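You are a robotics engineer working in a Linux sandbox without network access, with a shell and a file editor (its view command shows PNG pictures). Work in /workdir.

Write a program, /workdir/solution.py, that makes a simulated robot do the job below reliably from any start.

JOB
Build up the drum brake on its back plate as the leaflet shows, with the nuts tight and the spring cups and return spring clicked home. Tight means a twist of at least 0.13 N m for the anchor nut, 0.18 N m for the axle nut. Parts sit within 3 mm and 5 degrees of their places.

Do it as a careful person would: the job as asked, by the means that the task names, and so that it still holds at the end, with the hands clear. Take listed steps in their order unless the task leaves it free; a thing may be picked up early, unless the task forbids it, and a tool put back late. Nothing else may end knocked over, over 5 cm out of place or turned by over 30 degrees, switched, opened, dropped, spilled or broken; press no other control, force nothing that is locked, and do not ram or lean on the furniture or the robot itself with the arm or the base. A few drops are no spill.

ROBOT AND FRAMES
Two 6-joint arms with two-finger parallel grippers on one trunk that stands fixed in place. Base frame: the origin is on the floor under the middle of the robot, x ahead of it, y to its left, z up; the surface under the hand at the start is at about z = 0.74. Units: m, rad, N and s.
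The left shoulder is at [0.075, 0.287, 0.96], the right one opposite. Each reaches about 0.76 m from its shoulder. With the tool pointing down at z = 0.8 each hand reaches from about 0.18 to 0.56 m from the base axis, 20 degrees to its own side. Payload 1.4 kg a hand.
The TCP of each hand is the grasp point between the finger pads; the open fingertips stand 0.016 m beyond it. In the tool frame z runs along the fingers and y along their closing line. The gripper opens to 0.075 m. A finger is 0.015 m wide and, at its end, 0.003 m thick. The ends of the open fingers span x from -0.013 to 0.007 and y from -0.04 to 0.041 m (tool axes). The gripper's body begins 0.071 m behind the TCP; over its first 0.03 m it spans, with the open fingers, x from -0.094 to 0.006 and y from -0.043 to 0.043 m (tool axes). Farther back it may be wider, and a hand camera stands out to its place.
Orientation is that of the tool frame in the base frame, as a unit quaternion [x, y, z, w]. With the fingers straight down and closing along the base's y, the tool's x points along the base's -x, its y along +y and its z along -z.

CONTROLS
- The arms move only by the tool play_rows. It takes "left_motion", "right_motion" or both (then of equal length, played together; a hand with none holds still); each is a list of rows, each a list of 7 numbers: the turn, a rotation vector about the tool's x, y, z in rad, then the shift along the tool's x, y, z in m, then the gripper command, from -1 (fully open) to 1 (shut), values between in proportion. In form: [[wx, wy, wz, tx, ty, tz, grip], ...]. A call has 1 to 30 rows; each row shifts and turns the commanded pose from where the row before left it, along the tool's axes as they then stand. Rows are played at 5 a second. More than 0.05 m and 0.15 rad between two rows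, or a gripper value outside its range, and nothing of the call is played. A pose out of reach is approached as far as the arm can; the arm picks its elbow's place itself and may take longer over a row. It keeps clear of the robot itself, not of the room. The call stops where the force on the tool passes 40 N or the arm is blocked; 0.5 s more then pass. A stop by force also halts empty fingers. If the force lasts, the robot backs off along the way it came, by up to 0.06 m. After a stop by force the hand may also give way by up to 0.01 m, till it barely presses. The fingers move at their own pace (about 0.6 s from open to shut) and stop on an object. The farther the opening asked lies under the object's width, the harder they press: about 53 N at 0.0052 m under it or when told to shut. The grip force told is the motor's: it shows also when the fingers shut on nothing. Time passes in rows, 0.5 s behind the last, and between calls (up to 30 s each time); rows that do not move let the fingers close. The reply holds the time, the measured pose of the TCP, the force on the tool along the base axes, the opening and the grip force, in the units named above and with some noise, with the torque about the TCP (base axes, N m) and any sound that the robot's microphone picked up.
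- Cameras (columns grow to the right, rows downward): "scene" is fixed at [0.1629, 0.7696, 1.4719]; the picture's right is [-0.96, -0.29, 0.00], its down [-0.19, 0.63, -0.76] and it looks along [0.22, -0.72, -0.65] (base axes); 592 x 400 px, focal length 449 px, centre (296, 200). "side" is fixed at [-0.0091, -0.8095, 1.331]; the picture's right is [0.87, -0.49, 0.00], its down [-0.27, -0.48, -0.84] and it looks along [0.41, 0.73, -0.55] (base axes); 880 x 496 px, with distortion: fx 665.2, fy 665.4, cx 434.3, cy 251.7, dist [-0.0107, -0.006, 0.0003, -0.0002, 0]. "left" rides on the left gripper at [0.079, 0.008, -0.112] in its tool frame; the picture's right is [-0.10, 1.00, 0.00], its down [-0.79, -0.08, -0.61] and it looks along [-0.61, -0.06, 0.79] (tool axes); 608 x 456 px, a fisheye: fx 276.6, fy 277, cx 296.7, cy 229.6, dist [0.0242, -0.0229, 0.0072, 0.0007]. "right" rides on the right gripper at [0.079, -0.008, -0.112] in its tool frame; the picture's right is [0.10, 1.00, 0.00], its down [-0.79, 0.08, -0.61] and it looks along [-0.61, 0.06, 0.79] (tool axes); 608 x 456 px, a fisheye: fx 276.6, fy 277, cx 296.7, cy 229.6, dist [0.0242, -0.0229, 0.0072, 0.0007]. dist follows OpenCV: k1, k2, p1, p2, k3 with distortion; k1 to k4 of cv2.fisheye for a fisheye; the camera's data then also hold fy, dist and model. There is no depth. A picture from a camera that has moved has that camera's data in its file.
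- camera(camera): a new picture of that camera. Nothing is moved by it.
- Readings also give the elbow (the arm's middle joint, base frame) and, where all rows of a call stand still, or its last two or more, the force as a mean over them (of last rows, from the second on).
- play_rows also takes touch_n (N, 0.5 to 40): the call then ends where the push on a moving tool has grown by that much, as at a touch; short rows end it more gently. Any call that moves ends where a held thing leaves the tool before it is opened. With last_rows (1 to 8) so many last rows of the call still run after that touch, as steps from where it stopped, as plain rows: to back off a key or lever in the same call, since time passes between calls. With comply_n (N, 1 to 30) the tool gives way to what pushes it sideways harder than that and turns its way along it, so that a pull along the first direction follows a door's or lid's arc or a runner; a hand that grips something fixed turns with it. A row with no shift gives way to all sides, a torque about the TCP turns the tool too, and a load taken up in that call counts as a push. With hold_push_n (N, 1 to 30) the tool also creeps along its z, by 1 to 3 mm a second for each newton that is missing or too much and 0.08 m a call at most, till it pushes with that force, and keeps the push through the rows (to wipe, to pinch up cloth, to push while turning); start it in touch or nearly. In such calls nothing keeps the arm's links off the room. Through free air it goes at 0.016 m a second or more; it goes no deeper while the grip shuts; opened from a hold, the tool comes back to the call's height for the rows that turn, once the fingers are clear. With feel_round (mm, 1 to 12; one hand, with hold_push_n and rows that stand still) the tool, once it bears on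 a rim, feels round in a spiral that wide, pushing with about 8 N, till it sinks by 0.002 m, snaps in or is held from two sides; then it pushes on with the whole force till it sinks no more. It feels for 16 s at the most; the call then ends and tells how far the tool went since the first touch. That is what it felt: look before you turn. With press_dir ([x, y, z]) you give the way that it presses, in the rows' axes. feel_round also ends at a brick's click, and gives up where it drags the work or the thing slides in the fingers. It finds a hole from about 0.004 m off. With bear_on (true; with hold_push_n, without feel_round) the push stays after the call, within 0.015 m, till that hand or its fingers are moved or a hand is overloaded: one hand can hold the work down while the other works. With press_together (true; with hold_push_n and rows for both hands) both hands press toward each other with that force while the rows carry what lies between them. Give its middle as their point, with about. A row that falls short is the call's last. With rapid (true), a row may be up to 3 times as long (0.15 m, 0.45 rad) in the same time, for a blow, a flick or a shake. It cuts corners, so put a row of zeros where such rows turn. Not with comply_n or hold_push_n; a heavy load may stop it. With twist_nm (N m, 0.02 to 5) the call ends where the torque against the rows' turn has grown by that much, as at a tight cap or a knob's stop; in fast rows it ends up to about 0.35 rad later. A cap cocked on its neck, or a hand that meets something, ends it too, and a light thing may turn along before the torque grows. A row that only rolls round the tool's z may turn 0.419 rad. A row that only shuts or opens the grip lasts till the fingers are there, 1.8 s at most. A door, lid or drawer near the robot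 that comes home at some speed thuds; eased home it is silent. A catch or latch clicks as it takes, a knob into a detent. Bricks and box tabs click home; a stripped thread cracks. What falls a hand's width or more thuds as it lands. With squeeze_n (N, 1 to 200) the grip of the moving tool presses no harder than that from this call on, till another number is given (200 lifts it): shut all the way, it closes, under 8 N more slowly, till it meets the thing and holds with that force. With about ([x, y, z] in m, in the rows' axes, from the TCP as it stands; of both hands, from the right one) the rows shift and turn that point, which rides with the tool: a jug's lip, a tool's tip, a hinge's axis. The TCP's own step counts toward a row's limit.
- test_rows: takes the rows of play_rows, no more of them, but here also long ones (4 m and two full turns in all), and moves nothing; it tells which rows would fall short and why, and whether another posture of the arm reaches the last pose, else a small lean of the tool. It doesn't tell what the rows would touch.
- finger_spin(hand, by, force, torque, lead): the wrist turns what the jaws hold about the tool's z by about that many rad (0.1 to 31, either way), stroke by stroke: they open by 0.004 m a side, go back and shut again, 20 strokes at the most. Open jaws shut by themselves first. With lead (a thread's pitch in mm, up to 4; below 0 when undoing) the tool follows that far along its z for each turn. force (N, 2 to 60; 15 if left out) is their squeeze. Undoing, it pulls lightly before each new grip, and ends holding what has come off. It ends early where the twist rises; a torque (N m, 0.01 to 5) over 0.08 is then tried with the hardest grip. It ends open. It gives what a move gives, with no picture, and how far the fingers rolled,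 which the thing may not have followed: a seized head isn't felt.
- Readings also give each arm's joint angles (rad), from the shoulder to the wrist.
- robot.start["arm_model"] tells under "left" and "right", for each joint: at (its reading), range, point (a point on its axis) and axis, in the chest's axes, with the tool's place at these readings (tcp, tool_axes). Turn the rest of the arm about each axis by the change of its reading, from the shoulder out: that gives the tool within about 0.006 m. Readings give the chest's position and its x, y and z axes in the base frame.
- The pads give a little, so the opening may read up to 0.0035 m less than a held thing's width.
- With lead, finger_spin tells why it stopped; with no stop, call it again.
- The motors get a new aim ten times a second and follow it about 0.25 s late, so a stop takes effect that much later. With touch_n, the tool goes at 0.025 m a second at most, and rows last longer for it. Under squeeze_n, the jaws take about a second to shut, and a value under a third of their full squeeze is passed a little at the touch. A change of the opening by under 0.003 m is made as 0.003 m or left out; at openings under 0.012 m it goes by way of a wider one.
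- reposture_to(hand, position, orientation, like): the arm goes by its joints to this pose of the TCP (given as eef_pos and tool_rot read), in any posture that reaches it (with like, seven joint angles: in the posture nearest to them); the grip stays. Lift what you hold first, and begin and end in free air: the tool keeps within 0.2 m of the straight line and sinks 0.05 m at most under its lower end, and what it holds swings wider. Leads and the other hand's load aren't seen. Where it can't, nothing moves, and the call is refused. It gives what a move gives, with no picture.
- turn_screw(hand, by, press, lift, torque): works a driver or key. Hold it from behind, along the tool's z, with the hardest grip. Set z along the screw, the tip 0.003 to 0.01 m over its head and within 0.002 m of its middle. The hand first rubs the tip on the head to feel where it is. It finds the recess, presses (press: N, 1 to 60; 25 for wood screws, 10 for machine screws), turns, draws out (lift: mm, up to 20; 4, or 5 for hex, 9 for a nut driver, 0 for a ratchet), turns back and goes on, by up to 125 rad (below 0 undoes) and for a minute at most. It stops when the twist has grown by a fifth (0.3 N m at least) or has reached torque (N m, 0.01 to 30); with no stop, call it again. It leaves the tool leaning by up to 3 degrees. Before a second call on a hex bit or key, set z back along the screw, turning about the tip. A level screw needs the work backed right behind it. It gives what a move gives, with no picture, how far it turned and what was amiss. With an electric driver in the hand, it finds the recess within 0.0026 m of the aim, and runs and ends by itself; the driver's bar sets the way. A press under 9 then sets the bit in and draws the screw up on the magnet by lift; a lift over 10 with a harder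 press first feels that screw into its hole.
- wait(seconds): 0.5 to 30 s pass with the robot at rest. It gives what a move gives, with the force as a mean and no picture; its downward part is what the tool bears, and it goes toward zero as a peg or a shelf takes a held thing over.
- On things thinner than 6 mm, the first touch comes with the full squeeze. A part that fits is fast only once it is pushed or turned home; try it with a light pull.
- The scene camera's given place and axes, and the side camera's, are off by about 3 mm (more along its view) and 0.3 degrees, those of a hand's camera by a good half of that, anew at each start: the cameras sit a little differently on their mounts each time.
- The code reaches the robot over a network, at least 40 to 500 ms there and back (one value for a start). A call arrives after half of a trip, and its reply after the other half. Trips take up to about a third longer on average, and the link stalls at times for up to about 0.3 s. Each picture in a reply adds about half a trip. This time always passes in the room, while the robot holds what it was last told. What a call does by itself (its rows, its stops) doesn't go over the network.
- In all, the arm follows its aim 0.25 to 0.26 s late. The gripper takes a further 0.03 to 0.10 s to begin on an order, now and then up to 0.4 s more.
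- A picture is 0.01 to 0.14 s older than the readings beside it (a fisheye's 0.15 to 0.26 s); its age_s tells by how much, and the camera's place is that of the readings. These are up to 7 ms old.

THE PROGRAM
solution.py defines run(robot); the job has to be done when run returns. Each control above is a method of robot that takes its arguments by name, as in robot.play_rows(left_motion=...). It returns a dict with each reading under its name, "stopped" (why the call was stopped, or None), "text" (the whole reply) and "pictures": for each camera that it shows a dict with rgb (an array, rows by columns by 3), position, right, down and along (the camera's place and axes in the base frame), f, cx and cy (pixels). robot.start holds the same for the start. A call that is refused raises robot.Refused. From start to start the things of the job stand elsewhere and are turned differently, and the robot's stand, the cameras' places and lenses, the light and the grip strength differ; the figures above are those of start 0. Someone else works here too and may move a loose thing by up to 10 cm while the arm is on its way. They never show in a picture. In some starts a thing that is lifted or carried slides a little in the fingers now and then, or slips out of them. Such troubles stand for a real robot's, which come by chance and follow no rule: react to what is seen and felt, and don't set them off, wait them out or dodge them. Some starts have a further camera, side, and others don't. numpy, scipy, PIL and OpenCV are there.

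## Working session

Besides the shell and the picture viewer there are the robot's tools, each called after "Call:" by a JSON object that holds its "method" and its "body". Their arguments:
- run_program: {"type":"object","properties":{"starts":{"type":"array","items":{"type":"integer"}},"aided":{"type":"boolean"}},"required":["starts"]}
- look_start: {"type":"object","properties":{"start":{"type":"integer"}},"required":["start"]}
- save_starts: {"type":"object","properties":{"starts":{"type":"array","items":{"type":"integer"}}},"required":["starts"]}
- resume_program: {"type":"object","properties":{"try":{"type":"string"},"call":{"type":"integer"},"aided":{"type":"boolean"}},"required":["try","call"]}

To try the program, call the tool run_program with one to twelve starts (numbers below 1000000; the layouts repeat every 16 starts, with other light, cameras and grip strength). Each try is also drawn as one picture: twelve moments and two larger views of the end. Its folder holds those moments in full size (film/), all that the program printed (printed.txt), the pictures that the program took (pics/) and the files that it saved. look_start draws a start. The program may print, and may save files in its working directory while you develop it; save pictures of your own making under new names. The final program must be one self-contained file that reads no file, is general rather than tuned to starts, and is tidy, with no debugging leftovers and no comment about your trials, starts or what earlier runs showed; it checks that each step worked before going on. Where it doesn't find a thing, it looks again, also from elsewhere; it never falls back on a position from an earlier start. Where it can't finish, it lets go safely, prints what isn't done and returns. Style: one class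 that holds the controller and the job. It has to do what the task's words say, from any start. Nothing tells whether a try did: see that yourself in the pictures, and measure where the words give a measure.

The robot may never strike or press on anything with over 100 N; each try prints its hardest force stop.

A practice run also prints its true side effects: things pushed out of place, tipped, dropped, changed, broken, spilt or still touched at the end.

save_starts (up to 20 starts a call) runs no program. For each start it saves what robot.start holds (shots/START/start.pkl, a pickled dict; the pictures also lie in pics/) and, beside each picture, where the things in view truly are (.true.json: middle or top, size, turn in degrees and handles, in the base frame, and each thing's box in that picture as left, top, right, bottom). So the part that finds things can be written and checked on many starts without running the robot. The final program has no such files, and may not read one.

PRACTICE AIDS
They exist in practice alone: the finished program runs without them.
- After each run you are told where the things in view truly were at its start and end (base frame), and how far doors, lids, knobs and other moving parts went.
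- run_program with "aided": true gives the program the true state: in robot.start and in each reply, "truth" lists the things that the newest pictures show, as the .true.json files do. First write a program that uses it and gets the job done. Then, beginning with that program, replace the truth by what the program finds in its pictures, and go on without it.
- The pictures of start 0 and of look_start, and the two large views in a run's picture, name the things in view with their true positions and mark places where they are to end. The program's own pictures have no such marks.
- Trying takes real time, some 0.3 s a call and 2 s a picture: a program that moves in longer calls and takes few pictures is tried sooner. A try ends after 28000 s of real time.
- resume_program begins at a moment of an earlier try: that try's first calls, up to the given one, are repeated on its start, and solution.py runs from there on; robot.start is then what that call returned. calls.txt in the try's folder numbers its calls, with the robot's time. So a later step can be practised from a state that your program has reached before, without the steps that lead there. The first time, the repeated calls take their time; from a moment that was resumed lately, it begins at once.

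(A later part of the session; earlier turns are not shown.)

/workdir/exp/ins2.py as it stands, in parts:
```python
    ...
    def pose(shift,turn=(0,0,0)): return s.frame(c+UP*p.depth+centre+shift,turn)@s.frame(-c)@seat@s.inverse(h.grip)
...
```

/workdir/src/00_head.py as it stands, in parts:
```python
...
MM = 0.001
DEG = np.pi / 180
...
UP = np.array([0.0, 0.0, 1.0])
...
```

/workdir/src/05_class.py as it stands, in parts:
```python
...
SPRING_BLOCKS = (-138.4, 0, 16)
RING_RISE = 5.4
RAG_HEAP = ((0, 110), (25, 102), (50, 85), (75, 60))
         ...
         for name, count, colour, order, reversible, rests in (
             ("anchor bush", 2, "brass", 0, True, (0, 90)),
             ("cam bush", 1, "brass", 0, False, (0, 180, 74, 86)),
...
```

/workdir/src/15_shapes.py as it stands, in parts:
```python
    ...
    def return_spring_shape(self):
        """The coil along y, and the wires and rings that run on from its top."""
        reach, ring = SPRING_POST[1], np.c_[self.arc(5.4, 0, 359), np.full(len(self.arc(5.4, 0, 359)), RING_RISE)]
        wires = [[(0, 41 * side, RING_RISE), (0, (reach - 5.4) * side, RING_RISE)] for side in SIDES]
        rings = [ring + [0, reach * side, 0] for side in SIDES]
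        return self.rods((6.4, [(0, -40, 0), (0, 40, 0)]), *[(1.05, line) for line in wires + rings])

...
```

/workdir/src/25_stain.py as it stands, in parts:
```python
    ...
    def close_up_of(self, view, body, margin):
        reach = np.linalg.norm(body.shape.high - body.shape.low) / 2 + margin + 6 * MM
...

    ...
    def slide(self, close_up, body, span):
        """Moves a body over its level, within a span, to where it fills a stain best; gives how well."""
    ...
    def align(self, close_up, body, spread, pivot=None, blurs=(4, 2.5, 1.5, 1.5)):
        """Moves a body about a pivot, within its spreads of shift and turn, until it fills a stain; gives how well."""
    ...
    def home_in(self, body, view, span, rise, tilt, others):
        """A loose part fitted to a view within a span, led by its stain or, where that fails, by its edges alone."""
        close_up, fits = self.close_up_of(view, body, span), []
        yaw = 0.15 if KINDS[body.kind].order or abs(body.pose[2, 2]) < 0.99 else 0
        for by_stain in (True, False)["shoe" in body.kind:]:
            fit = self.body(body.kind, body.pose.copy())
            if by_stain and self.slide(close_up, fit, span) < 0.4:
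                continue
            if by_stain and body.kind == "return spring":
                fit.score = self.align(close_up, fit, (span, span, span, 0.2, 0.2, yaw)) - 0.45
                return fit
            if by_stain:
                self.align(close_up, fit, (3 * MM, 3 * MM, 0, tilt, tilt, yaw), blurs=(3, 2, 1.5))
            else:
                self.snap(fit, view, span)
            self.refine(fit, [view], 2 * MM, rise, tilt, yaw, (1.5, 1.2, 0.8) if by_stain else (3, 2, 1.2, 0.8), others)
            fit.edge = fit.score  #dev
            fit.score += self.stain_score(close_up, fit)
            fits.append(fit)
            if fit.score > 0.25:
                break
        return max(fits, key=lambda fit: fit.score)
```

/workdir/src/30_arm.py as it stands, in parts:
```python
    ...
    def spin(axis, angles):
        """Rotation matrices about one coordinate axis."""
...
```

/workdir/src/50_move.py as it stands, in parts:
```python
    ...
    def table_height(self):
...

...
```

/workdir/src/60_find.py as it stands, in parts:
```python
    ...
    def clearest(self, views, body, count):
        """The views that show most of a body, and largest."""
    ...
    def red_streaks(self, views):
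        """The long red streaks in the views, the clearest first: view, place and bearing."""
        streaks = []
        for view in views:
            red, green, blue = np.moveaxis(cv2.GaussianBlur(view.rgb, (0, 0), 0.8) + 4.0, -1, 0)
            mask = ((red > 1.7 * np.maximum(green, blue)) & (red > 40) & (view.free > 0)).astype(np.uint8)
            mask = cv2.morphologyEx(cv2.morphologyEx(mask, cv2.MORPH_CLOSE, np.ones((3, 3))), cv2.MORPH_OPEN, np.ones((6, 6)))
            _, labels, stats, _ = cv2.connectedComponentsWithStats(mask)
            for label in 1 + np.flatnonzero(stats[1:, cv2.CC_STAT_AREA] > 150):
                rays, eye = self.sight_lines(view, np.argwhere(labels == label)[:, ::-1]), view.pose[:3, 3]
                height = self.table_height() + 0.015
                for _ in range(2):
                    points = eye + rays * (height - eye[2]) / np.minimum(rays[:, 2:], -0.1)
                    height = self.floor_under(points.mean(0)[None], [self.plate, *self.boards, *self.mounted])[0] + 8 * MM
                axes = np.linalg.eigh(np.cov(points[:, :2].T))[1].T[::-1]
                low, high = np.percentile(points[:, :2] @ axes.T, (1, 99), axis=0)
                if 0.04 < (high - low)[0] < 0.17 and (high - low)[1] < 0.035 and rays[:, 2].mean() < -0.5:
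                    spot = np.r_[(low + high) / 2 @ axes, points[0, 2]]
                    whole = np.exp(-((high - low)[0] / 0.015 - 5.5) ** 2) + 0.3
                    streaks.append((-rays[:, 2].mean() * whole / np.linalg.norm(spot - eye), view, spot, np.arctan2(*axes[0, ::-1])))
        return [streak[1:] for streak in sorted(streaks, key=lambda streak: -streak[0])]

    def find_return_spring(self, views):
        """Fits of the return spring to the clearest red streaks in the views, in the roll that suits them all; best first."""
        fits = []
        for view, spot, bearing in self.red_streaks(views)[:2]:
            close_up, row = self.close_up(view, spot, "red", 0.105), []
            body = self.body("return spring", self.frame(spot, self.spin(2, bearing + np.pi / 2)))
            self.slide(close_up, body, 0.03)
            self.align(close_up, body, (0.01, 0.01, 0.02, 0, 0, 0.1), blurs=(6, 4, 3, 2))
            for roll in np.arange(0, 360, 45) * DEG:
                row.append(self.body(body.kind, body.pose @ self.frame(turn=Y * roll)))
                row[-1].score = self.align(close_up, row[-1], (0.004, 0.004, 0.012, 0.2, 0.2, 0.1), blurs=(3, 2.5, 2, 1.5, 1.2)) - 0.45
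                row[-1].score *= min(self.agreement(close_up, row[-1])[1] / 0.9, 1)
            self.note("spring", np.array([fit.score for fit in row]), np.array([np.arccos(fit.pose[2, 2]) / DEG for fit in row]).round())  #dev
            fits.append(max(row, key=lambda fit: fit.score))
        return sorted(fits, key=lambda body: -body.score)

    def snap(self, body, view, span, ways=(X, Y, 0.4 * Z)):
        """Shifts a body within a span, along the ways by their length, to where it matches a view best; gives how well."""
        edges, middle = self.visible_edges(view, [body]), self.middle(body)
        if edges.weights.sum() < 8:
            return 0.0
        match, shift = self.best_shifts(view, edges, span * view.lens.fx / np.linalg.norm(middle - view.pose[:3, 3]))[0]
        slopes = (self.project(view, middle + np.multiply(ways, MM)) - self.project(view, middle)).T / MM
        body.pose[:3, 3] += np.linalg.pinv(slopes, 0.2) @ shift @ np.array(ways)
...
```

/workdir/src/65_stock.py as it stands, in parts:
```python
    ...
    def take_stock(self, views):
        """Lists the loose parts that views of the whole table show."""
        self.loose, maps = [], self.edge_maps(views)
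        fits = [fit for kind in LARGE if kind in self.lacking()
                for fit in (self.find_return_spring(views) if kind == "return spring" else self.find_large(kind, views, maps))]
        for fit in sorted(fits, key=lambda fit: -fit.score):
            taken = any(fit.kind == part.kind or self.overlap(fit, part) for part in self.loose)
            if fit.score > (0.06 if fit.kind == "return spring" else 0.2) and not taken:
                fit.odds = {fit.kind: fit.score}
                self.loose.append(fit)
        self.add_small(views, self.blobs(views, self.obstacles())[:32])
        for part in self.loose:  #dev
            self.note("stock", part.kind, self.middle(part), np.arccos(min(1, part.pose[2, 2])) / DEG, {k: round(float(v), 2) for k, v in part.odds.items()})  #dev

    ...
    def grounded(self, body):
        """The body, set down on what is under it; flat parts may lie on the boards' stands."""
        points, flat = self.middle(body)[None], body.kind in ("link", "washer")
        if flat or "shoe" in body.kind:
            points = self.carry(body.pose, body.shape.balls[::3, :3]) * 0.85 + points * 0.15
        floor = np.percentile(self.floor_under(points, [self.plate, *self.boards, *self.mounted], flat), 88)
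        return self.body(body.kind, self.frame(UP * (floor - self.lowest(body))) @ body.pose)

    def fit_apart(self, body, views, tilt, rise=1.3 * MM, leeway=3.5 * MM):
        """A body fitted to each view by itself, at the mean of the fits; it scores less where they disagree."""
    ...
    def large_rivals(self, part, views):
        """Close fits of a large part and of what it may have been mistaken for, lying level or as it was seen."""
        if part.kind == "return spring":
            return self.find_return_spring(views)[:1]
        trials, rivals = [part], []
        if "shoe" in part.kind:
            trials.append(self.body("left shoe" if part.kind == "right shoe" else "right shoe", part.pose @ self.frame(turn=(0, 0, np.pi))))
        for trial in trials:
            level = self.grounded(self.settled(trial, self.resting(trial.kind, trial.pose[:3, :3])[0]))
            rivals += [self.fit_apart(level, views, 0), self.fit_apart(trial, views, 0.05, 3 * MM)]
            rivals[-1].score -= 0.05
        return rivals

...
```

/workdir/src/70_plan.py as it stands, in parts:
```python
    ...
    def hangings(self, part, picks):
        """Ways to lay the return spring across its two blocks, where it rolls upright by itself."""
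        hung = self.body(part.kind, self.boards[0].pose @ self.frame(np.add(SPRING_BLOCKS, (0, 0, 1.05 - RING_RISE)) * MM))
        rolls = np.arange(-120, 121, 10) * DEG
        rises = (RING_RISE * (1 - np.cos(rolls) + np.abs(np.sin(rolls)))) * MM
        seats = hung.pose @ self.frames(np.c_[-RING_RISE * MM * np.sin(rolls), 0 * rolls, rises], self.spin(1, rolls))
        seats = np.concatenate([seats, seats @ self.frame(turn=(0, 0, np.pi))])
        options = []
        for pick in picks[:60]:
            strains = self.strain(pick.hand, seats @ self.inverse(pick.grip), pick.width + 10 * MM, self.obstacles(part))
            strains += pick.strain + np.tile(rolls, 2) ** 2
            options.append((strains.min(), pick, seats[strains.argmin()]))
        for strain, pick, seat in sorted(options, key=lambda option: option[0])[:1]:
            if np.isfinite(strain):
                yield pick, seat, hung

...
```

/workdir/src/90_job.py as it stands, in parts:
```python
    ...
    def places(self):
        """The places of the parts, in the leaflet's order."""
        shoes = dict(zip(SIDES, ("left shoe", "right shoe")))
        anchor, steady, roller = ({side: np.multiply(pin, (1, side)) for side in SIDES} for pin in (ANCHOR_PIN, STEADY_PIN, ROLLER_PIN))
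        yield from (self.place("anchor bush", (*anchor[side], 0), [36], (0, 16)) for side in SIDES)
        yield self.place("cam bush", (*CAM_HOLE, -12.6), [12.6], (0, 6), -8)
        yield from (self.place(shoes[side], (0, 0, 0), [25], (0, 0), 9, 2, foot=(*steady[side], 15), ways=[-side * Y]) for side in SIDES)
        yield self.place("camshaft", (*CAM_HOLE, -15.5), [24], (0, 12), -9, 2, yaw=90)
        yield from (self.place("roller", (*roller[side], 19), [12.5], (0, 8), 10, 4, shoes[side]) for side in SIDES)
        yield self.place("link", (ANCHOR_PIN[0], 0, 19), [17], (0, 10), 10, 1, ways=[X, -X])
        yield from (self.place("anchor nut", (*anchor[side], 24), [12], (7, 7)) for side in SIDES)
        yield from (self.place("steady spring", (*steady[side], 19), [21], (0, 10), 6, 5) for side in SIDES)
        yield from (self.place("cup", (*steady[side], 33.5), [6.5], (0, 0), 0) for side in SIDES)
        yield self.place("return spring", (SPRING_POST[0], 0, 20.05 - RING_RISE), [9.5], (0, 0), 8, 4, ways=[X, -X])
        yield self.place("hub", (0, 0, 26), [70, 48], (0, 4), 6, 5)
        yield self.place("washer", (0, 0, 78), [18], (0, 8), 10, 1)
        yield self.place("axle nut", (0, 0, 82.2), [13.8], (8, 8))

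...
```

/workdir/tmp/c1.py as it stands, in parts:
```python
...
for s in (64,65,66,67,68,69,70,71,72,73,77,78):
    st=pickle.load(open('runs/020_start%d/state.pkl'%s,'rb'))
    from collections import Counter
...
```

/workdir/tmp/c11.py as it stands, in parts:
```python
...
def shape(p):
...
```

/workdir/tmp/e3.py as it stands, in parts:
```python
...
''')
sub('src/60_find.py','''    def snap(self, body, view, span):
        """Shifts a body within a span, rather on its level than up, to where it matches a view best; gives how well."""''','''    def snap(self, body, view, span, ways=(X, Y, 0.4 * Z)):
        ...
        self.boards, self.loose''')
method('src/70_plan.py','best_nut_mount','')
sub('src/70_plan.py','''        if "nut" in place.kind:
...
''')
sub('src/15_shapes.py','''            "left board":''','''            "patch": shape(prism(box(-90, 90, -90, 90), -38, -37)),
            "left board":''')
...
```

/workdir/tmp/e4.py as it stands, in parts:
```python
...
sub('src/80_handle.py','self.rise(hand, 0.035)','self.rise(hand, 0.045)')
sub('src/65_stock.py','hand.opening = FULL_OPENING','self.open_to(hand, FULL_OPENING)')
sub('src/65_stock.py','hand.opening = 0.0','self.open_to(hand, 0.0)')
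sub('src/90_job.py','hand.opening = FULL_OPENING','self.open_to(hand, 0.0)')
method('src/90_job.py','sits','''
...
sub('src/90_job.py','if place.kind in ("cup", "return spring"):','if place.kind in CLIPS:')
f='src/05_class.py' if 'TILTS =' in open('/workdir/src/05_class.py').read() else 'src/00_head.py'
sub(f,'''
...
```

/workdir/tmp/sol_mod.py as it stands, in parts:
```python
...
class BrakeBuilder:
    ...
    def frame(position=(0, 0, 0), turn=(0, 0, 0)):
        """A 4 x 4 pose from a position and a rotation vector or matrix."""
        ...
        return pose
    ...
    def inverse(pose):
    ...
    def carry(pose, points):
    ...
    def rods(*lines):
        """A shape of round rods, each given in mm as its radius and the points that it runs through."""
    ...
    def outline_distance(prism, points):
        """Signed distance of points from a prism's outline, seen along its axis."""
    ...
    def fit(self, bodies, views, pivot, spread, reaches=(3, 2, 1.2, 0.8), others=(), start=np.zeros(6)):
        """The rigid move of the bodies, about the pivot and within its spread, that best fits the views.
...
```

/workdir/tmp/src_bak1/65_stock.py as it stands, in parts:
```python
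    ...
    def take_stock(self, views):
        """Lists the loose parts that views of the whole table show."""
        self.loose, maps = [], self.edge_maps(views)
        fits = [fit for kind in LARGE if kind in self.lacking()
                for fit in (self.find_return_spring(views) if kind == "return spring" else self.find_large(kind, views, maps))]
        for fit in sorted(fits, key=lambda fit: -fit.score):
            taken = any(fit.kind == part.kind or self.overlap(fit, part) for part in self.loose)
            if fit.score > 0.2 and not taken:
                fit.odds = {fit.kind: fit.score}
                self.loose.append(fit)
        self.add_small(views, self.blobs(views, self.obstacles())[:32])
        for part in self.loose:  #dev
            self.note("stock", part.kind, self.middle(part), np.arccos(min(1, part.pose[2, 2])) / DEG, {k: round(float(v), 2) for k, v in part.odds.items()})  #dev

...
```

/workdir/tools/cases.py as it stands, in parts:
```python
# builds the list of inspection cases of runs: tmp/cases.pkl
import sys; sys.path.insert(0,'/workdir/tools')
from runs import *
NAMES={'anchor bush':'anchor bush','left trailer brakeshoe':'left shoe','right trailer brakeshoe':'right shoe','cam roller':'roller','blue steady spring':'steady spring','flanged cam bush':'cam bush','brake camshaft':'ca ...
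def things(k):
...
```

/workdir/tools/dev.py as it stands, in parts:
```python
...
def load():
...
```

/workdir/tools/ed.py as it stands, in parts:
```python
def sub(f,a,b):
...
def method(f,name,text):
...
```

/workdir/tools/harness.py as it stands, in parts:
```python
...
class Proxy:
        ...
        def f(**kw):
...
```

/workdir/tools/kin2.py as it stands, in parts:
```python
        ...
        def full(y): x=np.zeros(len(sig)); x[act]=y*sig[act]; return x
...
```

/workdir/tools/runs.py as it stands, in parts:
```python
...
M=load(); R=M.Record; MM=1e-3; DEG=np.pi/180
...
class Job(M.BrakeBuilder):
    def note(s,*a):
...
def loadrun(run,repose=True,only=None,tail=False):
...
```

```bash
cd /workdir; export OMP_NUM_THREADS=1 OPENBLAS_NUM_THREADS=1; python - <<'E'
import sys; sys.path.insert(0,'tools')
from ed import *
sub('src/05_class.py','RING_RISE = 5.4','RING_RISE = 4.2\nRING_WIRE = 1.25')
sub('src/15_shapes.py','[[(0, 41 * side, RING_RISE)','[[(0, 42 * side, RING_RISE)')
sub('src/15_shapes.py','self.rods((6.4, [(0, -40, 0), (0, 40, 0)]), *[(1.05, line)','self.rods((6.35, [(0, -42, 0), (0, 42, 0)]), *[(RING_WIRE, line)')
sub('src/70_plan.py','1.05 - RING_RISE','RING_WIRE - RING_RISE')
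sub('src/90_job.py','20.05 - RING_RISE','19 + RING_WIRE - RING_RISE')
sub('src/25_stain.py','''self.align(close_up, fit, (span, span, span, 0.2, 0.2, yaw)) - 0.45''','''self.align(close_up, fit, (rise, rise, rise, 0.1, tilt, 0.1), fit.pose, (4, 3, 2, 1.5, 1.2)) - 0.45''')
method('src/60_find.py','find_return_spring','''
    def find_return_spring(self, views):
        """The return spring fitted to the clearest red streak, in the roll that two views bear out best; as a list."""
        for view, spot, bearing in self.red_streaks(views)[:2]:
            body = self.body("return spring", self.frame(spot, self.spin(2, bearing + np.pi / 2)))
            close_up = self.close_up_of(view, body, 0.02)
            self.slide(close_up, body, 0.03)
            if self.align(close_up, body, (0.01, 0.01, 0.02, 0.05, 0.05, 0.1), blurs=(6, 4, 3, 2)) > 0.7:
                chosen = [view] + self.clearest([other for other in views if other is not view], body, 1)
                fits = [self.fit_apart(self.body(body.kind, body.pose @ self.frame(turn=Y * roll)), chosen, 0, 0.01, 0.012)
                        for roll in np.arange(0, 360, 24) * DEG]
                self.note("spring", np.array([fit.score for fit in fits]) * 100 - 50)  #dev
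                return [self.rested(self.fit_apart(max(fits, key=lambda fit: fit.score), chosen, 0.1, 0.01, 0.012))]
        return []

    def rested(self, body):
        """Moves a body up or down a little, so that it just lies on the table, a board or the blocks on it."""
        points = self.carry(body.pose, body.shape.balls[:, :3])
        gaps = [(points[:, 2] - body.shape.balls[:, 3] - self.floor_under(points, self.boards, stands)).min() for stands in (0, 0.02)]
        gap = min(gaps, key=abs)
        body.pose = self.frame(-UP * gap * (abs(gap) < 8 * MM)) @ body.pose
        return body
''')
method('src/60_find.py','floor_under','''
    def floor_under(self, points, bodies, stands=0.0):
        """The height of the table, or of the bodies' broad level faces and their stands up to a height, under each point."""
        floor = np.full(points.shape[:-1], self.table_height())
        for body in bodies:
            for prism in body.shape.prisms:
                if prism.radius > 0.06 and prism.high - prism.low < 0.013 or prism.high < stands:
                    over = self.outline_distance(prism, self.carry(self.inverse(body.pose), points * [1, 1, 0] + UP * body.pose[2, 3])) < 0
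                    floor[over] = np.maximum(floor[over], body.pose[2, 3] + prism.high)
        return floor
''')
sub('src/65_stock.py','*self.mounted], flat), 88)','*self.mounted], 0.01 * flat), 88)')
sub('src/65_stock.py','return self.find_return_spring(views)[:1]','return self.find_return_spring(views)')
sub('src/65_stock.py','fit.score > (0.06 if fit.kind == "return spring" else 0.2) and','fit.score > 0.2 and')
E
cat > tmp/c9.py <<'E'
import sys; sys.path.insert(0,'/workdir/tools')
from cases import *
import time
C=pickle.load(open('tmp/cases.pkl','rb')); seen=set()
def show(J,b):
    y=b.pose[:3,1]*np.sign(b.pose[1,1]); side=np.cross(y,[0,0,1])
    return '%.3f %s yaw %.1f pitch %.1f roll %.0f'%(b.score,np.round((b.pose[:3,3]-J.table_height()*M.UP)/MM,1),np.arctan2(y[0],y[1])/DEG,np.arcsin(y[2])/DEG,np.arctan2(b.pose[:3,2]@side,b.pose[2,2])/DEG)
for i,c in enumerate(C):
    if c['kind']!='return spring': continue
    key=(c['run'],tuple(np.round(c['point'][:2]/.05)))
    if key in seen: continue
    seen.add(key)
    J,V,T=loadrun(c['run'],repose=False,only=lambda k:k['n'] in c['ns']); J.mounted=[J.body(*m) for m in V[0].mounted]
    t0=time.time(); N=[]; J.note=lambda *a:N.append(a); f=J.find_return_spring(V); sc=N[0][1]; k=sc.argmax()
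    print(i,c['run'][-2:],show(J,f[0]),'margin %.2f t %.1f'%(sc[k]-max(sc[j] for j in range(15) if min((j-k)%15,(k-j)%15)>2),time.time()-t0))
E
python tmp/c9.py
cat > tmp/s1.py <<'E'
import sys; sys.path.insert(0,'/workdir/tools')
from cases import *
for s in (64,65,66,67,68,69,70,71,72,77):
    K=pickle.load(open('runs/020_start%d/state.pkl'%s,'rb'))['kept']; out=[]; last=None
    for k in K:
        T=things(k); B=sorted([t['centre'] for t in T if t['name']=='anchor bush' and t['centre'][2]>.795 and t['centre'][2]<.803],key=lambda c:-c[1]); cb=[t['centre'] for t in T if t['name']=='flanged cam bush' and .785<t['centre'][2]<.79]
        S=[[t for t in T if t['name'].startswith(n) and .805<t['centre'][2]<.809] for n in('left','right')]
        if len(B)<2 or not cb or not S[0] or not S[1]: continue
        a=np.mean(B,0); d=(np.array(cb[0])-a)[:2]; d/=np.linalg.norm(d); Rm=np.array([d,[-d[1],d[0]]]); o=a[:2]+d*.08
        cur=tuple(np.round(np.r_[Rm@(np.array(S[0][0]['centre'][:2])-o),Rm@(np.array(S[1][0]['centre'][:2])-o)]*1000).astype(int))+(S[0][0]['yaw'],S[1][0]['yaw'])
        if last is None or np.abs(np.subtract(cur,last)).max()>=2: out.append('%d:%s(%d,%d %d|%d,%d %d)'%(k['n'],k['tag'].split()[-1],cur[0],cur[1],cur[4],cur[2],cur[3],cur[5])); last=cur
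    print(s,' '.join(out))
E
python tmp/s1.py
```

```text
45 64 0.518 [232.1 109.    9.7] yaw -12.1 pitch 4.7 roll -1 margin 3.39 t 0.9
68 65 0.506 [342.7 288.7  19.9] yaw 59.2 pitch -0.6 roll 98 margin 3.13 t 0.9
69 65 0.520 [323.8 255.3  28.7] yaw -1.3 pitch 2.6 roll -3 margin 3.32 t 0.9
73 65 0.523 [324.5 251.4  29.1] yaw -0.7 pitch 2.9 roll -3 margin 3.87 t 0.8
105 66 0.533 [269.2 354.6   9. ] yaw -2.6 pitch -3.3 roll -70 margin 2.68 t 0.9
107 66 0.528 [316.2 255.3  27. ] yaw 0.5 pitch 1.5 roll -0 margin 3.11 t 0.9
142 67 0.522 [285.  340.2   8.1] yaw 13.1 pitch -2.5 roll -26 margin 2.89 t 0.9
146 67 0.521 [316.5 203.7  30.8] yaw -1.1 pitch 4.3 roll -2 margin 4.33 t 0.8
194 68 0.519 [467.7 202.4  28.9] yaw -0.5 pitch 2.9 roll -1 margin 3.12 t 0.8
196 68 0.521 [467.6 203.8  25.7] yaw -0.0 pitch 0.3 roll -2 margin 2.54 t 0.8
197 68 0.528 [ 455.  -129.3    7.8] yaw 15.5 pitch -1.9 roll 25 margin 3.91 t 0.8
198 68 0.524 [ 454.6 -129.6    7. ] yaw 15.1 pitch -0.9 roll 25 margin 4.08 t 0.7
235 69 0.525 [363.2 319.1  18.7] yaw -43.3 pitch -2.2 roll -26 margin 4.45 t 0.8
236 69 0.530 [369.8 203.   27. ] yaw -2.5 pitch 1.5 roll -1 margin 3.94 t 0.8
269 70 0.520 [267.9 216.9   9.6] yaw 14.0 pitch -3.4 roll -75 margin 3.18 t 0.8
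270 70 0.514 [267.1 216.4  10.3] yaw 14.6 pitch -4.1 roll -73 margin 2.20 t 0.8
302 71 0.527 [366.7 204.2  27.3] yaw -0.2 pitch 1.7 roll -1 margin 2.70 t 0.8
344 72 0.522 [366.7 203.6  26.1] yaw 0.0 pitch 0.8 roll -0 margin 3.83 t 0.9
347 72 0.535 [ 359.2 -119.2    6.8] yaw -14.3 pitch 0.6 roll 26 margin 2.29 t 0.8
418 77 0.523 [418.3 255.8  26.4] yaw -0.1 pitch 0.8 roll -2 margin 3.01 t 0.8
419 77 0.521 [417.4 256.1  26.8] yaw 0.4 pitch 1.2 roll -2 margin 2.62 t 0.8
420 77 0.522 [404.6 -84.6   7.2] yaw 0.1 pitch -1.2 roll 25 margin 2.09 t 0.8
421 77 0.504 [ 466.5 -347.    21.9] yaw 1.5 pitch -4.9 roll -26 margin 4.00 t 0.9
64 227:shoe(0,60 -90|0,-60 -89)
65 245:shoe(0,60 -90|-1,-60 -90) 282:camshaft(0,61 -90|0,-62 -91) 314:roller(-2,62 -90|0,-62 -91) 354:roller(-2,62 -90|-2,-61 -90) 644:nut(-2,62 -88|-1,-61 -88) 1004:spring(-1,60 -89|0,-61 -88)
66 228:shoe(0,61 -89|0,-60 -89) 350:roller(0,60 -91|0,-60 -89) 384:roller(1,60 -91|-2,-61 -90)
67 234:shoe(-1,62 -89|-1,-60 -89) 501:roller(-2,61 -90|1,-62 -91)
68 255:shoe(-1,60 -91|-1,-60 -89) 368:roller(-1,61 -90|-1,-62 -90) 442:roller(-1,62 -90|0,-60 -89) 462:roller(-1,61 -90|0,-63 -91) 517:roller(-1,62 -89|1,-61 -90) 539:roller(0,61 -89|0,-63 -91) 767:link(-1,62 -89|-1,-61 -91) 1547:spring(1,59 -90|-2,-62 -90) 1571:spring(-2,61 -90|-1,-61 -90) 1579:spring(0,60 -90|0,-61 -90)
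69 240:shoe(0,61 -90|-1,-60 -89) 316:roller(-2,62 -90|-1,-61 -90) 372:roller(-2,61 -90|0,-63 -91) 1050:spring(-1,62 -90|0,-61 -91) 1070:spring(-1,62 -90|0,-60 -89)
70 237:shoe(-1,61 -89|0,-61 -89)
71 257:shoe(0,62 -89|-1,-60 -89)
72 252:shoe(0,62 -89|-1,-60 -89) 1116:spring(-1,62 -89|0,-62 -90)
77 
```

```bash
cd /workdir && wc -l src/* && cat src/00_head.py src/05_class.py src/10_geom.py
```

```text
    16 src/00_head.py
   134 src/05_class.py
   170 src/10_geom.py
    61 src/15_shapes.py
   156 src/20_vision.py
   134 src/25_stain.py
   217 src/30_arm.py
   124 src/40_calib.py
   194 src/50_move.py
   301 src/60_find.py
   166 src/65_stock.py
   209 src/70_plan.py
   289 src/80_handle.py
   125 src/85_fasten.py
   152 src/90_job.py
     4 src/99_run.py
  2452 total
"""Builds up the drum brake on its back plate with two soft arms and their hand cameras."""
import re
from itertools import chain, islice, product
from types import SimpleNamespace as Record

import cv2
import numpy as np
from scipy.spatial.transform import Rotation

MM = 0.001
DEG = np.pi / 180
HANDS = ("left", "right")
SIDE = {"left": -1, "right": 1}
UP = np.array([0.0, 0.0, 1.0])
DOWN = np.diag([-1.0, 1.0, -1.0])

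# The arm: joint limits, the dead band that friction gives each joint, and the signs of the dither that beats it.
JOINT_LOW = np.array([-2.583, -1.535, 0.46, -1.535, 0.035, -2.059])
JOINT_HIGH = np.array([3.019, 2.059, 3.054, 1.535, 3.106, 2.059])
JOINT_MIDDLE = np.array([0.3, 0.7, 1.5, 1.0, 1.57, 0.0])
JOINT_HOME = np.array([0.0, 0.38, 1.58, 1.18, 1.35, 0.0])
PLAY = np.array([0.45, 1.5, 0.9, 0.8, 0.8, 0.8]) * DEG
DITHER = np.array([0.55, 1.7, -1.25, 0.85, 0.85, 0.9]) * DEG
STIFFNESS = np.array([80.0, 80.0, 80.0, 10.0, 10.0, 10.0])
SHOULDER = {name: np.array([0.06, -0.3 * SIDE[name], 0.96]) for name in HANDS}
# An arm's errors, their usual values and spreads: joint offsets, sag per rad and backlash; the arm's shift and tilt.
ERROR_UNITS = np.r_[np.full(18, DEG), MM, MM, MM, DEG, DEG]
ARM_MEAN = ERROR_UNITS * np.r_[np.zeros(6), 0, 0.3, -0.15, -0.4, -0.35, 0, -0.19, -0.11, -0.04, -0.06, -0.14, -0.11, -1, 0, 2, 0, -1]
ARM_SPREAD = ERROR_UNITS * np.r_[0.7, 0.8, 0.9, 5, 2.5, 4, 0.2, 0.5, 0.5, 0.4, 0.4, 0.2, np.full(6, 0.08), 2, 2, 2, 0.3, 0.6]
TRUNK = ((0.07, 0.12, 2.0), (0.168, 0.45, 0.862))
WRIST_TO_TCP = np.array([0.044, 0.0, 0.1663])
FULL_OPENING = 0.075
CAMERA_MOUNT = {"left": (0.079, 0.008, -0.1118, -0.4964, -0.5470, 1.6018),
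                "right": (0.079, -0.008, -0.1118, -0.5345, -0.4838, 1.4152)}

# A finger in the tool frame, in mm: along z, the span in x and the thickness; and its two outlines as the camera sees them.
FINGER = np.array([[16, -6, 5.5, 3], [10, -10, 6.5, 3.5], [0, -17, 7, 5], [-10, -24, 8, 6.5], [-30, -38, 9, 13],
                   [-45, -52, 10, 20], [-62, -90, 11, 28]])
FINGER_LINES = (((-0.5, -0.3, 16.4), (-7.5, 0, 13.9), (-13.5, -0.5, 4.9), (-33.5, -0.4, -25.1)),
                ((3.5, 4.7, 14.9), (6.5, 5, -0.1), (7.5, 5.6, -10.1), (8, 8.5, -20.1), (8.5, 12.2, -30.1), (9.5, 17.2, -45.1)))

# Hand stances: x, y toward the hand's own side, z, heading toward that side and tilt (degrees).
PARKED = (0.3, 0.4, 0.98, 15, 5)
SURVEY = ((0.3, 0.44, 0.95, 10, 3), (0.3, 0.26, 0.95, -10, 3), (0.3, 0.07, 0.95, -25, 5), (0.43, 0.07, 0.95, -25, 18),
          (0.45, 0.25, 0.95, -20, 14), (0.45, 0.43, 0.95, 15, 16), (0.57, 0.41, 0.95, 5, 33), (0.57, 0.25, 0.95, -10, 32),
          (0.54, 0.08, 0.95, -20, 35))

# The patches of the table that a hand looks over again: x from the plate, and y toward the hand's own side.
PATCHES = ((-0.13, 0.43), (0, 0.43), (0.13, 0.43), (0.13, 0.29), (0, 0.29), (-0.13, 0.29), (-0.13, 0.15), (0, 0.15), (0.13, 0.15),
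           (0.05, 0.02), (-0.13, 0.02))

TABLE_GUESS = 0.74
PLATE_HEIGHT = 0.05
BOARD_HEIGHT = 0.012
WORK_AREA = (0.17, 0.85, -0.65, 0.65)
MAP_CELL = 0.002
BLOB_FLOOR = 0.15

# Places on the plate, the left shoe and the left board, in mm.
SIDES = (1, -1)
ANCHOR_PIN = (-80, 24)
STEADY_PIN = (0, 88)
ROLLER_PIN = (81.9, 22.3)
SPRING_POST = (45.5, 71.8)
CAM_HOLE = (82, 0)
CAMSHAFT_HOLDER = (60.2, 15.3)
SPRING_BLOCKS = (-138.4, 0, 16)
RING_RISE = 4.2
RING_WIRE = 1.25
RAG_HEAP = ((0, 110), (25, 102), (50, 85), (75, 60))

# Each kind of part: how many, its colour, its order of symmetry about z (0: round), whether either end may be up,
# and the tilts (degrees, about its y) at which it lies still.
KINDS = {name: Record(count=count, colour=colour, order=order, reversible=reversible, rests=rests)
         for name, count, colour, order, reversible, rests in (
             ("anchor bush", 2, "brass", 0, True, (0, 90)),
             ("cam bush", 1, "brass", 0, False, (0, 180, 74, 86)),
             ("left shoe", 1, "grey", 1, False, (0,)),
             ("right shoe", 1, "grey", 1, False, (0,)),
             ("camshaft", 1, "grey", 2, False, (0, 180, 86)),
             ("roller", 2, "grey", 0, True, (0, 90)),
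             ("link", 1, "grey", 2, True, (0,)),
             ("anchor nut", 2, "grey", 6, True, (0, 90)),
             ("steady spring", 2, "blue", 0, True, (0, 90)),
             ("cup", 2, "grey", 0, False, (0, 180, 90)),
             ("return spring", 1, "red", 2, False, (0, 75, 180)),
             ("hub", 1, "grey", 0, False, (0,)),
             ("washer", 1, "grey", 0, True, (0,)),
             ("axle nut", 1, "brass", 6, True, (0, 90)))}
CLIPS = ("cup", "return spring")
LARGE = ("left shoe", "right shoe", "hub", "return spring", "link", "camshaft")

# Where each kind can be pinched, in mm: the point, a direction, the width, and whether the fingers close along
# that direction or anywhere across it.
X, Y, Z = np.eye(3)
ALONG, ACROSS = True, False
FLATS = [(np.cos(angle), np.sin(angle), 0) for angle in np.arange(0, 180, 60) * DEG]
WALL = [np.array([np.cos(angle), np.sin(angle), 0]) for angle in np.array([84, 90, 96]) * DEG]
PINCHES = {
    "anchor bush": [((0, 0, 10.5), Z, 17, ACROSS), ((0, 0, 9.5), Z, 19, ALONG)],
    "cam bush": [((0, 0, 18), Z, 28, ACROSS), ((0, 0, 5), Z, 18.4, ACROSS), ((0, 0, 10.5), Z, 21, ALONG)],
    "left shoe": [(110.75 * way + 27 * Z, way, 7.5, ALONG) for way in WALL],
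    "right shoe": [(-110.75 * way + 27 * Z, way, 7.5, ALONG) for way in WALL],
    "camshaft": [((0, 0, 46), X, 18.6, ALONG), ((0, 0, 44), (0.09, 0.996, 0), 40.8, ALONG), ((0, 0, 15), Z, 13, ACROSS)],
    "roller": [((0, 0, 9), Z, 20.7, ACROSS), ((0, 0, 7), Z, 14, ALONG)],
    "link": [((0, y, z), X, 24, ALONG) for y, z in ((0, 5.5), (22, 3), (-22, 3))],
    "anchor nut": [((0, 0, 6), way, 16.8, ALONG) for way in FLATS] + [((0, 0, 4.9), Y, 19.4, ALONG), ((0, 0, 4.9), Z, 9.8, ALONG)],
    "steady spring": [((0, 0, 8), Z, 15.6, ACROSS)],
    "cup": [((0, 0, 5), Z, 18.8, ACROSS), ((0, 0, 4.6), Z, 9.2, ALONG)],
    "return spring": [((0, y, 0), Y, 12.8, ACROSS) for y in (0, 16, -16, 30, -30)],
    "hub": [((0, 0, 41), Z, 46.6, ACROSS)],
    "washer": [((0, 0, 3), Z, 36, ACROSS)],
    "axle nut": [((0, 0, 7.5), way, 24, ALONG) for way in FLATS] + [((0, 0, 6.5), Y, 27.7, ALONG), ((0, 0, 6.5), Z, 13, ALONG)]}
PAD = np.array([0, 0, 10.5 * MM])
TILTS = np.r_[np.arange(-40, 45, 5), np.arange(45, 61, 2.5)] * DEG
# Where room is short, a pinch may be moved ahead and up by so many mm.
NUDGES = ((0, 0), (0, 2), (3, 0), (-3, 0), (0, 4), (3, 3), (-3, 3), (0, 6), (0, 8), (0, 12))
# The tries to get a part onto its pin: the steps by which the aim is moved ahead and aside, and whether the part leans.
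TRIES = ((0, 0, True), (0, 0, True), (0, 0, False), (1, 0, True), (-1, 0, True), (0, 0, True), (0, 1, False), (0, -1, False))

# The nuts are run down in a light grip, which slips before the plate would turn, and are then tried with a set torque.
THREAD_PITCH = 1.5 * MM
SPANNER_PLAY = 14 * MM
SPANNER_SQUEEZE = 15
PROOF_TORQUE = {"anchor nut": 0.33, "axle nut": 0.4}

EDGE_FLOOR = 2.5
GRAIN_FLOOR = 5.0
EDGE_NOISE = 0.7
# A colour's stain: the two channels whose ratio tells it from wood, where the stain begins and how soon it is full.
STAINS = {"grey": (2, 0, 0.05, 0.33), "blue": (2, 0, 0.3, 0.5), "brass": (1, 2, 0.1, 0.35), "red": (0, 1, 0.12, 0.4)}
# How much a grey face stains, by the upward part of the ray that it mirrors.
SHEEN = ((-1, 0.25), (0.15, 1))


class BrakeBuilder:
    """Controller and job: sees the parts, plans the grips and builds up the brake."""

    def __init__(self, robot):
        self.robot = robot
        self.hands = [self.make_hand(name) for name in HANDS]
        self.snapped = False
        self.take_reply(robot.start)
        self.shapes = self.make_shapes()
        self.plate = Record(kind="plate", shape=self.shapes["plate"], pose=self.frame((0.5, 0, TABLE_GUESS + PLATE_HEIGHT)))
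        self.plate_guess = self.plate.pose[:3, 3].copy()
        self.surroundings = self.body("surroundings", self.plate.pose)
        self.site, self.spent, self.done = None, [], 0
        self.boards, self.loose, self.mounted, self.sightings = [], [], [], []

    # ------------------------------------------------------------------ frames and shapes

    @staticmethod
    def frame(position=(0, 0, 0), turn=(0, 0, 0)):
        """A 4 x 4 pose from a position and a rotation vector or matrix."""
        pose = np.eye(4)
        turn = np.array(turn, float)
        pose[:3, :3] = turn if turn.ndim == 2 else cv2.Rodrigues(turn)[0]
        pose[:3, 3] = position
        return pose

    @staticmethod
    def inverse(pose):
        back = np.eye(4)
        back[:3, :3] = pose[:3, :3].T
        back[:3, 3] = -pose[:3, 3] @ pose[:3, :3]
        return back

    @staticmethod
    def carry(pose, points):
        return np.asarray(points) @ pose[:3, :3].T + pose[:3, 3]

    @staticmethod
    def twist(pose):
        """Shift and rotation vector of a pose, as six numbers."""
        return np.r_[pose[:3, 3], Rotation.from_matrix(pose[:3, :3]).as_rotvec()]

    @staticmethod
    def arc(radius, start=0.0, end=360.0, at=(0, 0)):
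        """Points of an arc; lengths in mm, angles in degrees."""
        count = int(np.clip(abs(end - start) * DEG * radius / 1.2, abs(end - start) / 15, abs(end - start) / 1.5))
        angles = np.linspace(start, end, count + 1, endpoint=abs(end - start) < 360) * DEG
        return np.c_[np.cos(angles), np.sin(angles)] * radius + at

    @staticmethod
    def prism(outline, low, high, *holes):
        """An upright prism (given in mm) with its outlines and a table of signed distances."""
        size = np.ptp(outline, axis=0).max() * MM
        loops = []
        for loop in (outline, *holes):
            loop = np.array(loop, float) * MM
            ahead = np.roll(loop, -1, axis=0)
            pieces = np.ceil(np.linalg.norm(ahead - loop, axis=1) / max(1.5 * MM, size / 70)).astype(int)
            loop = np.vstack([np.linspace(a, b, n, endpoint=False) for a, b, n in zip(loop, ahead, pieces)])
            area = cv2.contourArea(loop.astype(np.float32), True)
            loops.append(loop if (area > 0) == (not loops) else loop[::-1])
        cell = max(0.15 * MM, size / 450)
        margin = min(size, 20 * MM)
        corner = loops[0].min(0) - margin
        columns, rows = ((loops[0].max(0) + margin - corner) / cell).astype(int) + 1
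        inside = np.zeros((rows, columns), np.uint8)
        cv2.fillPoly(inside, [np.round((loop - corner) / cell * 16).astype(np.int32) for loop in loops], 1, shift=4)
        table = (cv2.distanceTransform(1 - inside, cv2.DIST_L2, 5)
                 - np.maximum(cv2.distanceTransform(inside, cv2.DIST_L2, 5) - 1, 0)) * cell
        middle = (loops[0].min(0) + loops[0].max(0)) / 2
        return Record(loops=loops, low=low * MM, high=high * MM, cell=cell, corner=corner, table=table.astype(np.float16),
                      middle=middle, radius=np.linalg.norm(loops[0] - middle, axis=1).max())

    def tube(self, outer, low, high, bore=0.0, at=(0, 0)):
        return self.prism(self.arc(outer / 2, at=at), low, high, *([self.arc(bore / 2, at=at)] if bore else []))

    @staticmethod
    def shape(*prisms):
        """A rigid shape of prisms, with all their outline segments in flat arrays."""
        starts, ends, spans, follows = [], [], [], []
        for prism in prisms:
            for loop in prism.loops:
                follows.append(np.roll(np.arange(len(loop)), -1) + sum(map(len, starts)))
                starts.append(loop)
                ends.append(np.roll(loop, -1, axis=0))
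                spans.append(np.tile([prism.low, prism.high], (len(loop), 1)))
        starts, ends, spans = np.vstack(starts), np.vstack(ends), np.vstack(spans)
        along = (ends - starts) / np.linalg.norm(ends - starts, axis=1, keepdims=True)
        balls = np.vstack([np.c_[ends, spans[:, level], np.zeros(len(ends))] for level in (0, 1)])
        low, high = balls[:, :3].min(0), balls[:, :3].max(0)
        return Record(prisms=prisms, middles=(starts + ends) / 2, ends=ends, along=along, spans=spans, balls=balls,
                      follows=np.concatenate(follows), low=low, high=high, centre=(low + high) / 2)

    @staticmethod
    def rods(*lines):
        """A shape of round rods, each given in mm as its radius and the points that it runs through."""
        balls, directions = [], []
        for radius, line in lines:
            for a, b in zip(np.array(line[:-1]) * MM, np.array(line[1:]) * MM):
                length = np.linalg.norm(b - a)
                count = int(np.ceil(length / (1.5 * MM)))
                balls.append(np.c_[a + np.outer((np.arange(count) + 0.5) / count, b - a), np.full(count, radius * MM)])
                directions.append(np.tile((b - a) / length, (count, 1)))
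        balls = np.vstack(balls)
        low, high = (balls[:, :3] - balls[:, 3:]).min(0), (balls[:, :3] + balls[:, 3:]).max(0)
        return Record(prisms=(), balls=balls, directions=np.vstack(directions), low=low, high=high, centre=(low + high) / 2)

    @staticmethod
    def outline_distance(prism, points):
        """Signed distance of points from a prism's outline, seen along its axis."""
        cells = (points[..., :2] - prism.corner) / prism.cell
        kept = np.clip(cells, 0, np.array(prism.table.shape[::-1]) - 1)
        index = (kept + 0.5).astype(int)
        near = prism.table[index[..., 1], index[..., 0]].astype(float)
        beyond = np.hypot(*np.moveaxis(cells - kept, -1, 0)) * prism.cell
        far = np.hypot(*np.moveaxis(points[..., :2] - prism.middle, -1, 0)) - prism.radius
        return np.where(beyond > 0, np.maximum(np.hypot(near, beyond), far), near)

    def distance(self, bodies, points, limit=0.03):
        """Signed distance of each point from the nearest of the bodies, up to a limit."""
        flat = points.reshape(-1, 3)
        nearest = np.full(len(flat), limit)
        for body in bodies:
            local = self.carry(self.inverse(body.pose), flat)
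            close = np.flatnonzero(np.all((local > body.shape.low - limit) & (local < body.shape.high + limit), axis=1))
            if len(close):
                local = local[close]
                for ball in () if body.shape.prisms else body.shape.balls[::2]:
                    nearest[close] = np.minimum(nearest[close], np.linalg.norm(local - ball[:3], axis=1) - ball[3])
                for prism in body.shape.prisms:
                    across = self.outline_distance(prism, local)
                    along = np.maximum(prism.low - local[:, 2], local[:, 2] - prism.high)
                    gap = np.hypot(np.maximum(across, 0), np.maximum(along, 0)) + np.minimum(np.maximum(across, along), 0)
                    nearest[close] = np.minimum(nearest[close], gap)
        return nearest.reshape(points.shape[:-1])

    def hidden(self, bodies, points, eye):
        """Which points the bodies hide from the eye."""
        covered = np.zeros(len(points), bool)
        steps = np.array([0.04, 0.2, 0.35, 0.5, 0.65, 0.8, 0.96])
        for body in bodies:
            back = self.inverse(body.pose)
            local = self.carry(back, points)
            ray = self.carry(back, eye) - local + 1e-9
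            flat = (ray[:, :2] ** 2).sum(1)
            for prism in body.shape.prisms:
                offset = prism.middle - local[:, :2]
                mid = (offset * ray[:, :2]).sum(1) / flat
                half = np.sqrt(np.maximum(mid ** 2 - ((offset ** 2).sum(1) - prism.radius ** 2) / flat, 0))
                levels = (np.array([[prism.low + 0.1 * MM], [prism.high - 0.1 * MM]]) - local[:, 2]) / ray[:, 2]
                enter = np.maximum(np.maximum(levels.min(0), mid - half), 0)
                leave = np.minimum(np.minimum(levels.max(0), mid + half), 1)
                hit = np.flatnonzero((leave > enter) & ~covered)
                if len(hit):
                    share = enter[hit, None] + (leave - enter)[hit, None] * steps
                    samples = local[hit, None] + ray[hit, None] * share[..., None]
                    covered[hit] = self.outline_distance(prism, samples).min(1) < -0.1 * MM - prism.cell
        return covered

    def contour(self, body, eye):
        """A body's edges and silhouettes that face the eye: points, directions and ways to the nearer twin edge."""
        shape, turn = body.shape, body.pose[:3, :3].T
        local = self.carry(self.inverse(body.pose), eye)
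        if not shape.prisms:
            aside = np.cross(shape.directions, local - shape.balls[:, :3])
            aside *= shape.balls[:, 3:] / np.linalg.norm(aside, axis=1, keepdims=True)
            points = np.vstack([shape.balls[:, :3] + aside, shape.balls[:, :3] - aside])
            return self.carry(body.pose, points), np.tile(shape.directions @ turn, (2, 1)), np.zeros_like(points)
        sight = local[:2] - shape.middles
        facing = sight[:, 0] * shape.along[:, 1] > sight[:, 1] * shape.along[:, 0]
        points, directions, twins = [], [], []
        for level, exposed in ((0, local[2] < shape.spans[:, 0]), (1, local[2] > shape.spans[:, 1])):
            seen = np.flatnonzero(facing | exposed)
            twins.append(np.outer((shape.spans[seen, 1 - level] - shape.spans[seen, level]) * ~exposed[seen], UP))
            points.append(np.c_[shape.middles[seen], shape.spans[seen, level]])
            directions.append(np.c_[shape.along[seen], np.zeros(len(seen))])
        for index in np.flatnonzero(facing != facing[shape.follows]):
            low, high = shape.spans[index]
            count = max(1, int((high - low) / (1.5 * MM)))
            heights = low + (np.arange(count) + 0.5) * (high - low) / count
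            points.append(np.c_[np.tile(shape.ends[index], (count, 1)), heights])
            directions.append(np.tile(UP, (count, 1)))
            twins.append(np.zeros((count, 3)))
        return self.carry(body.pose, np.vstack(points)), np.vstack(directions) @ turn, np.vstack(twins) @ turn
```

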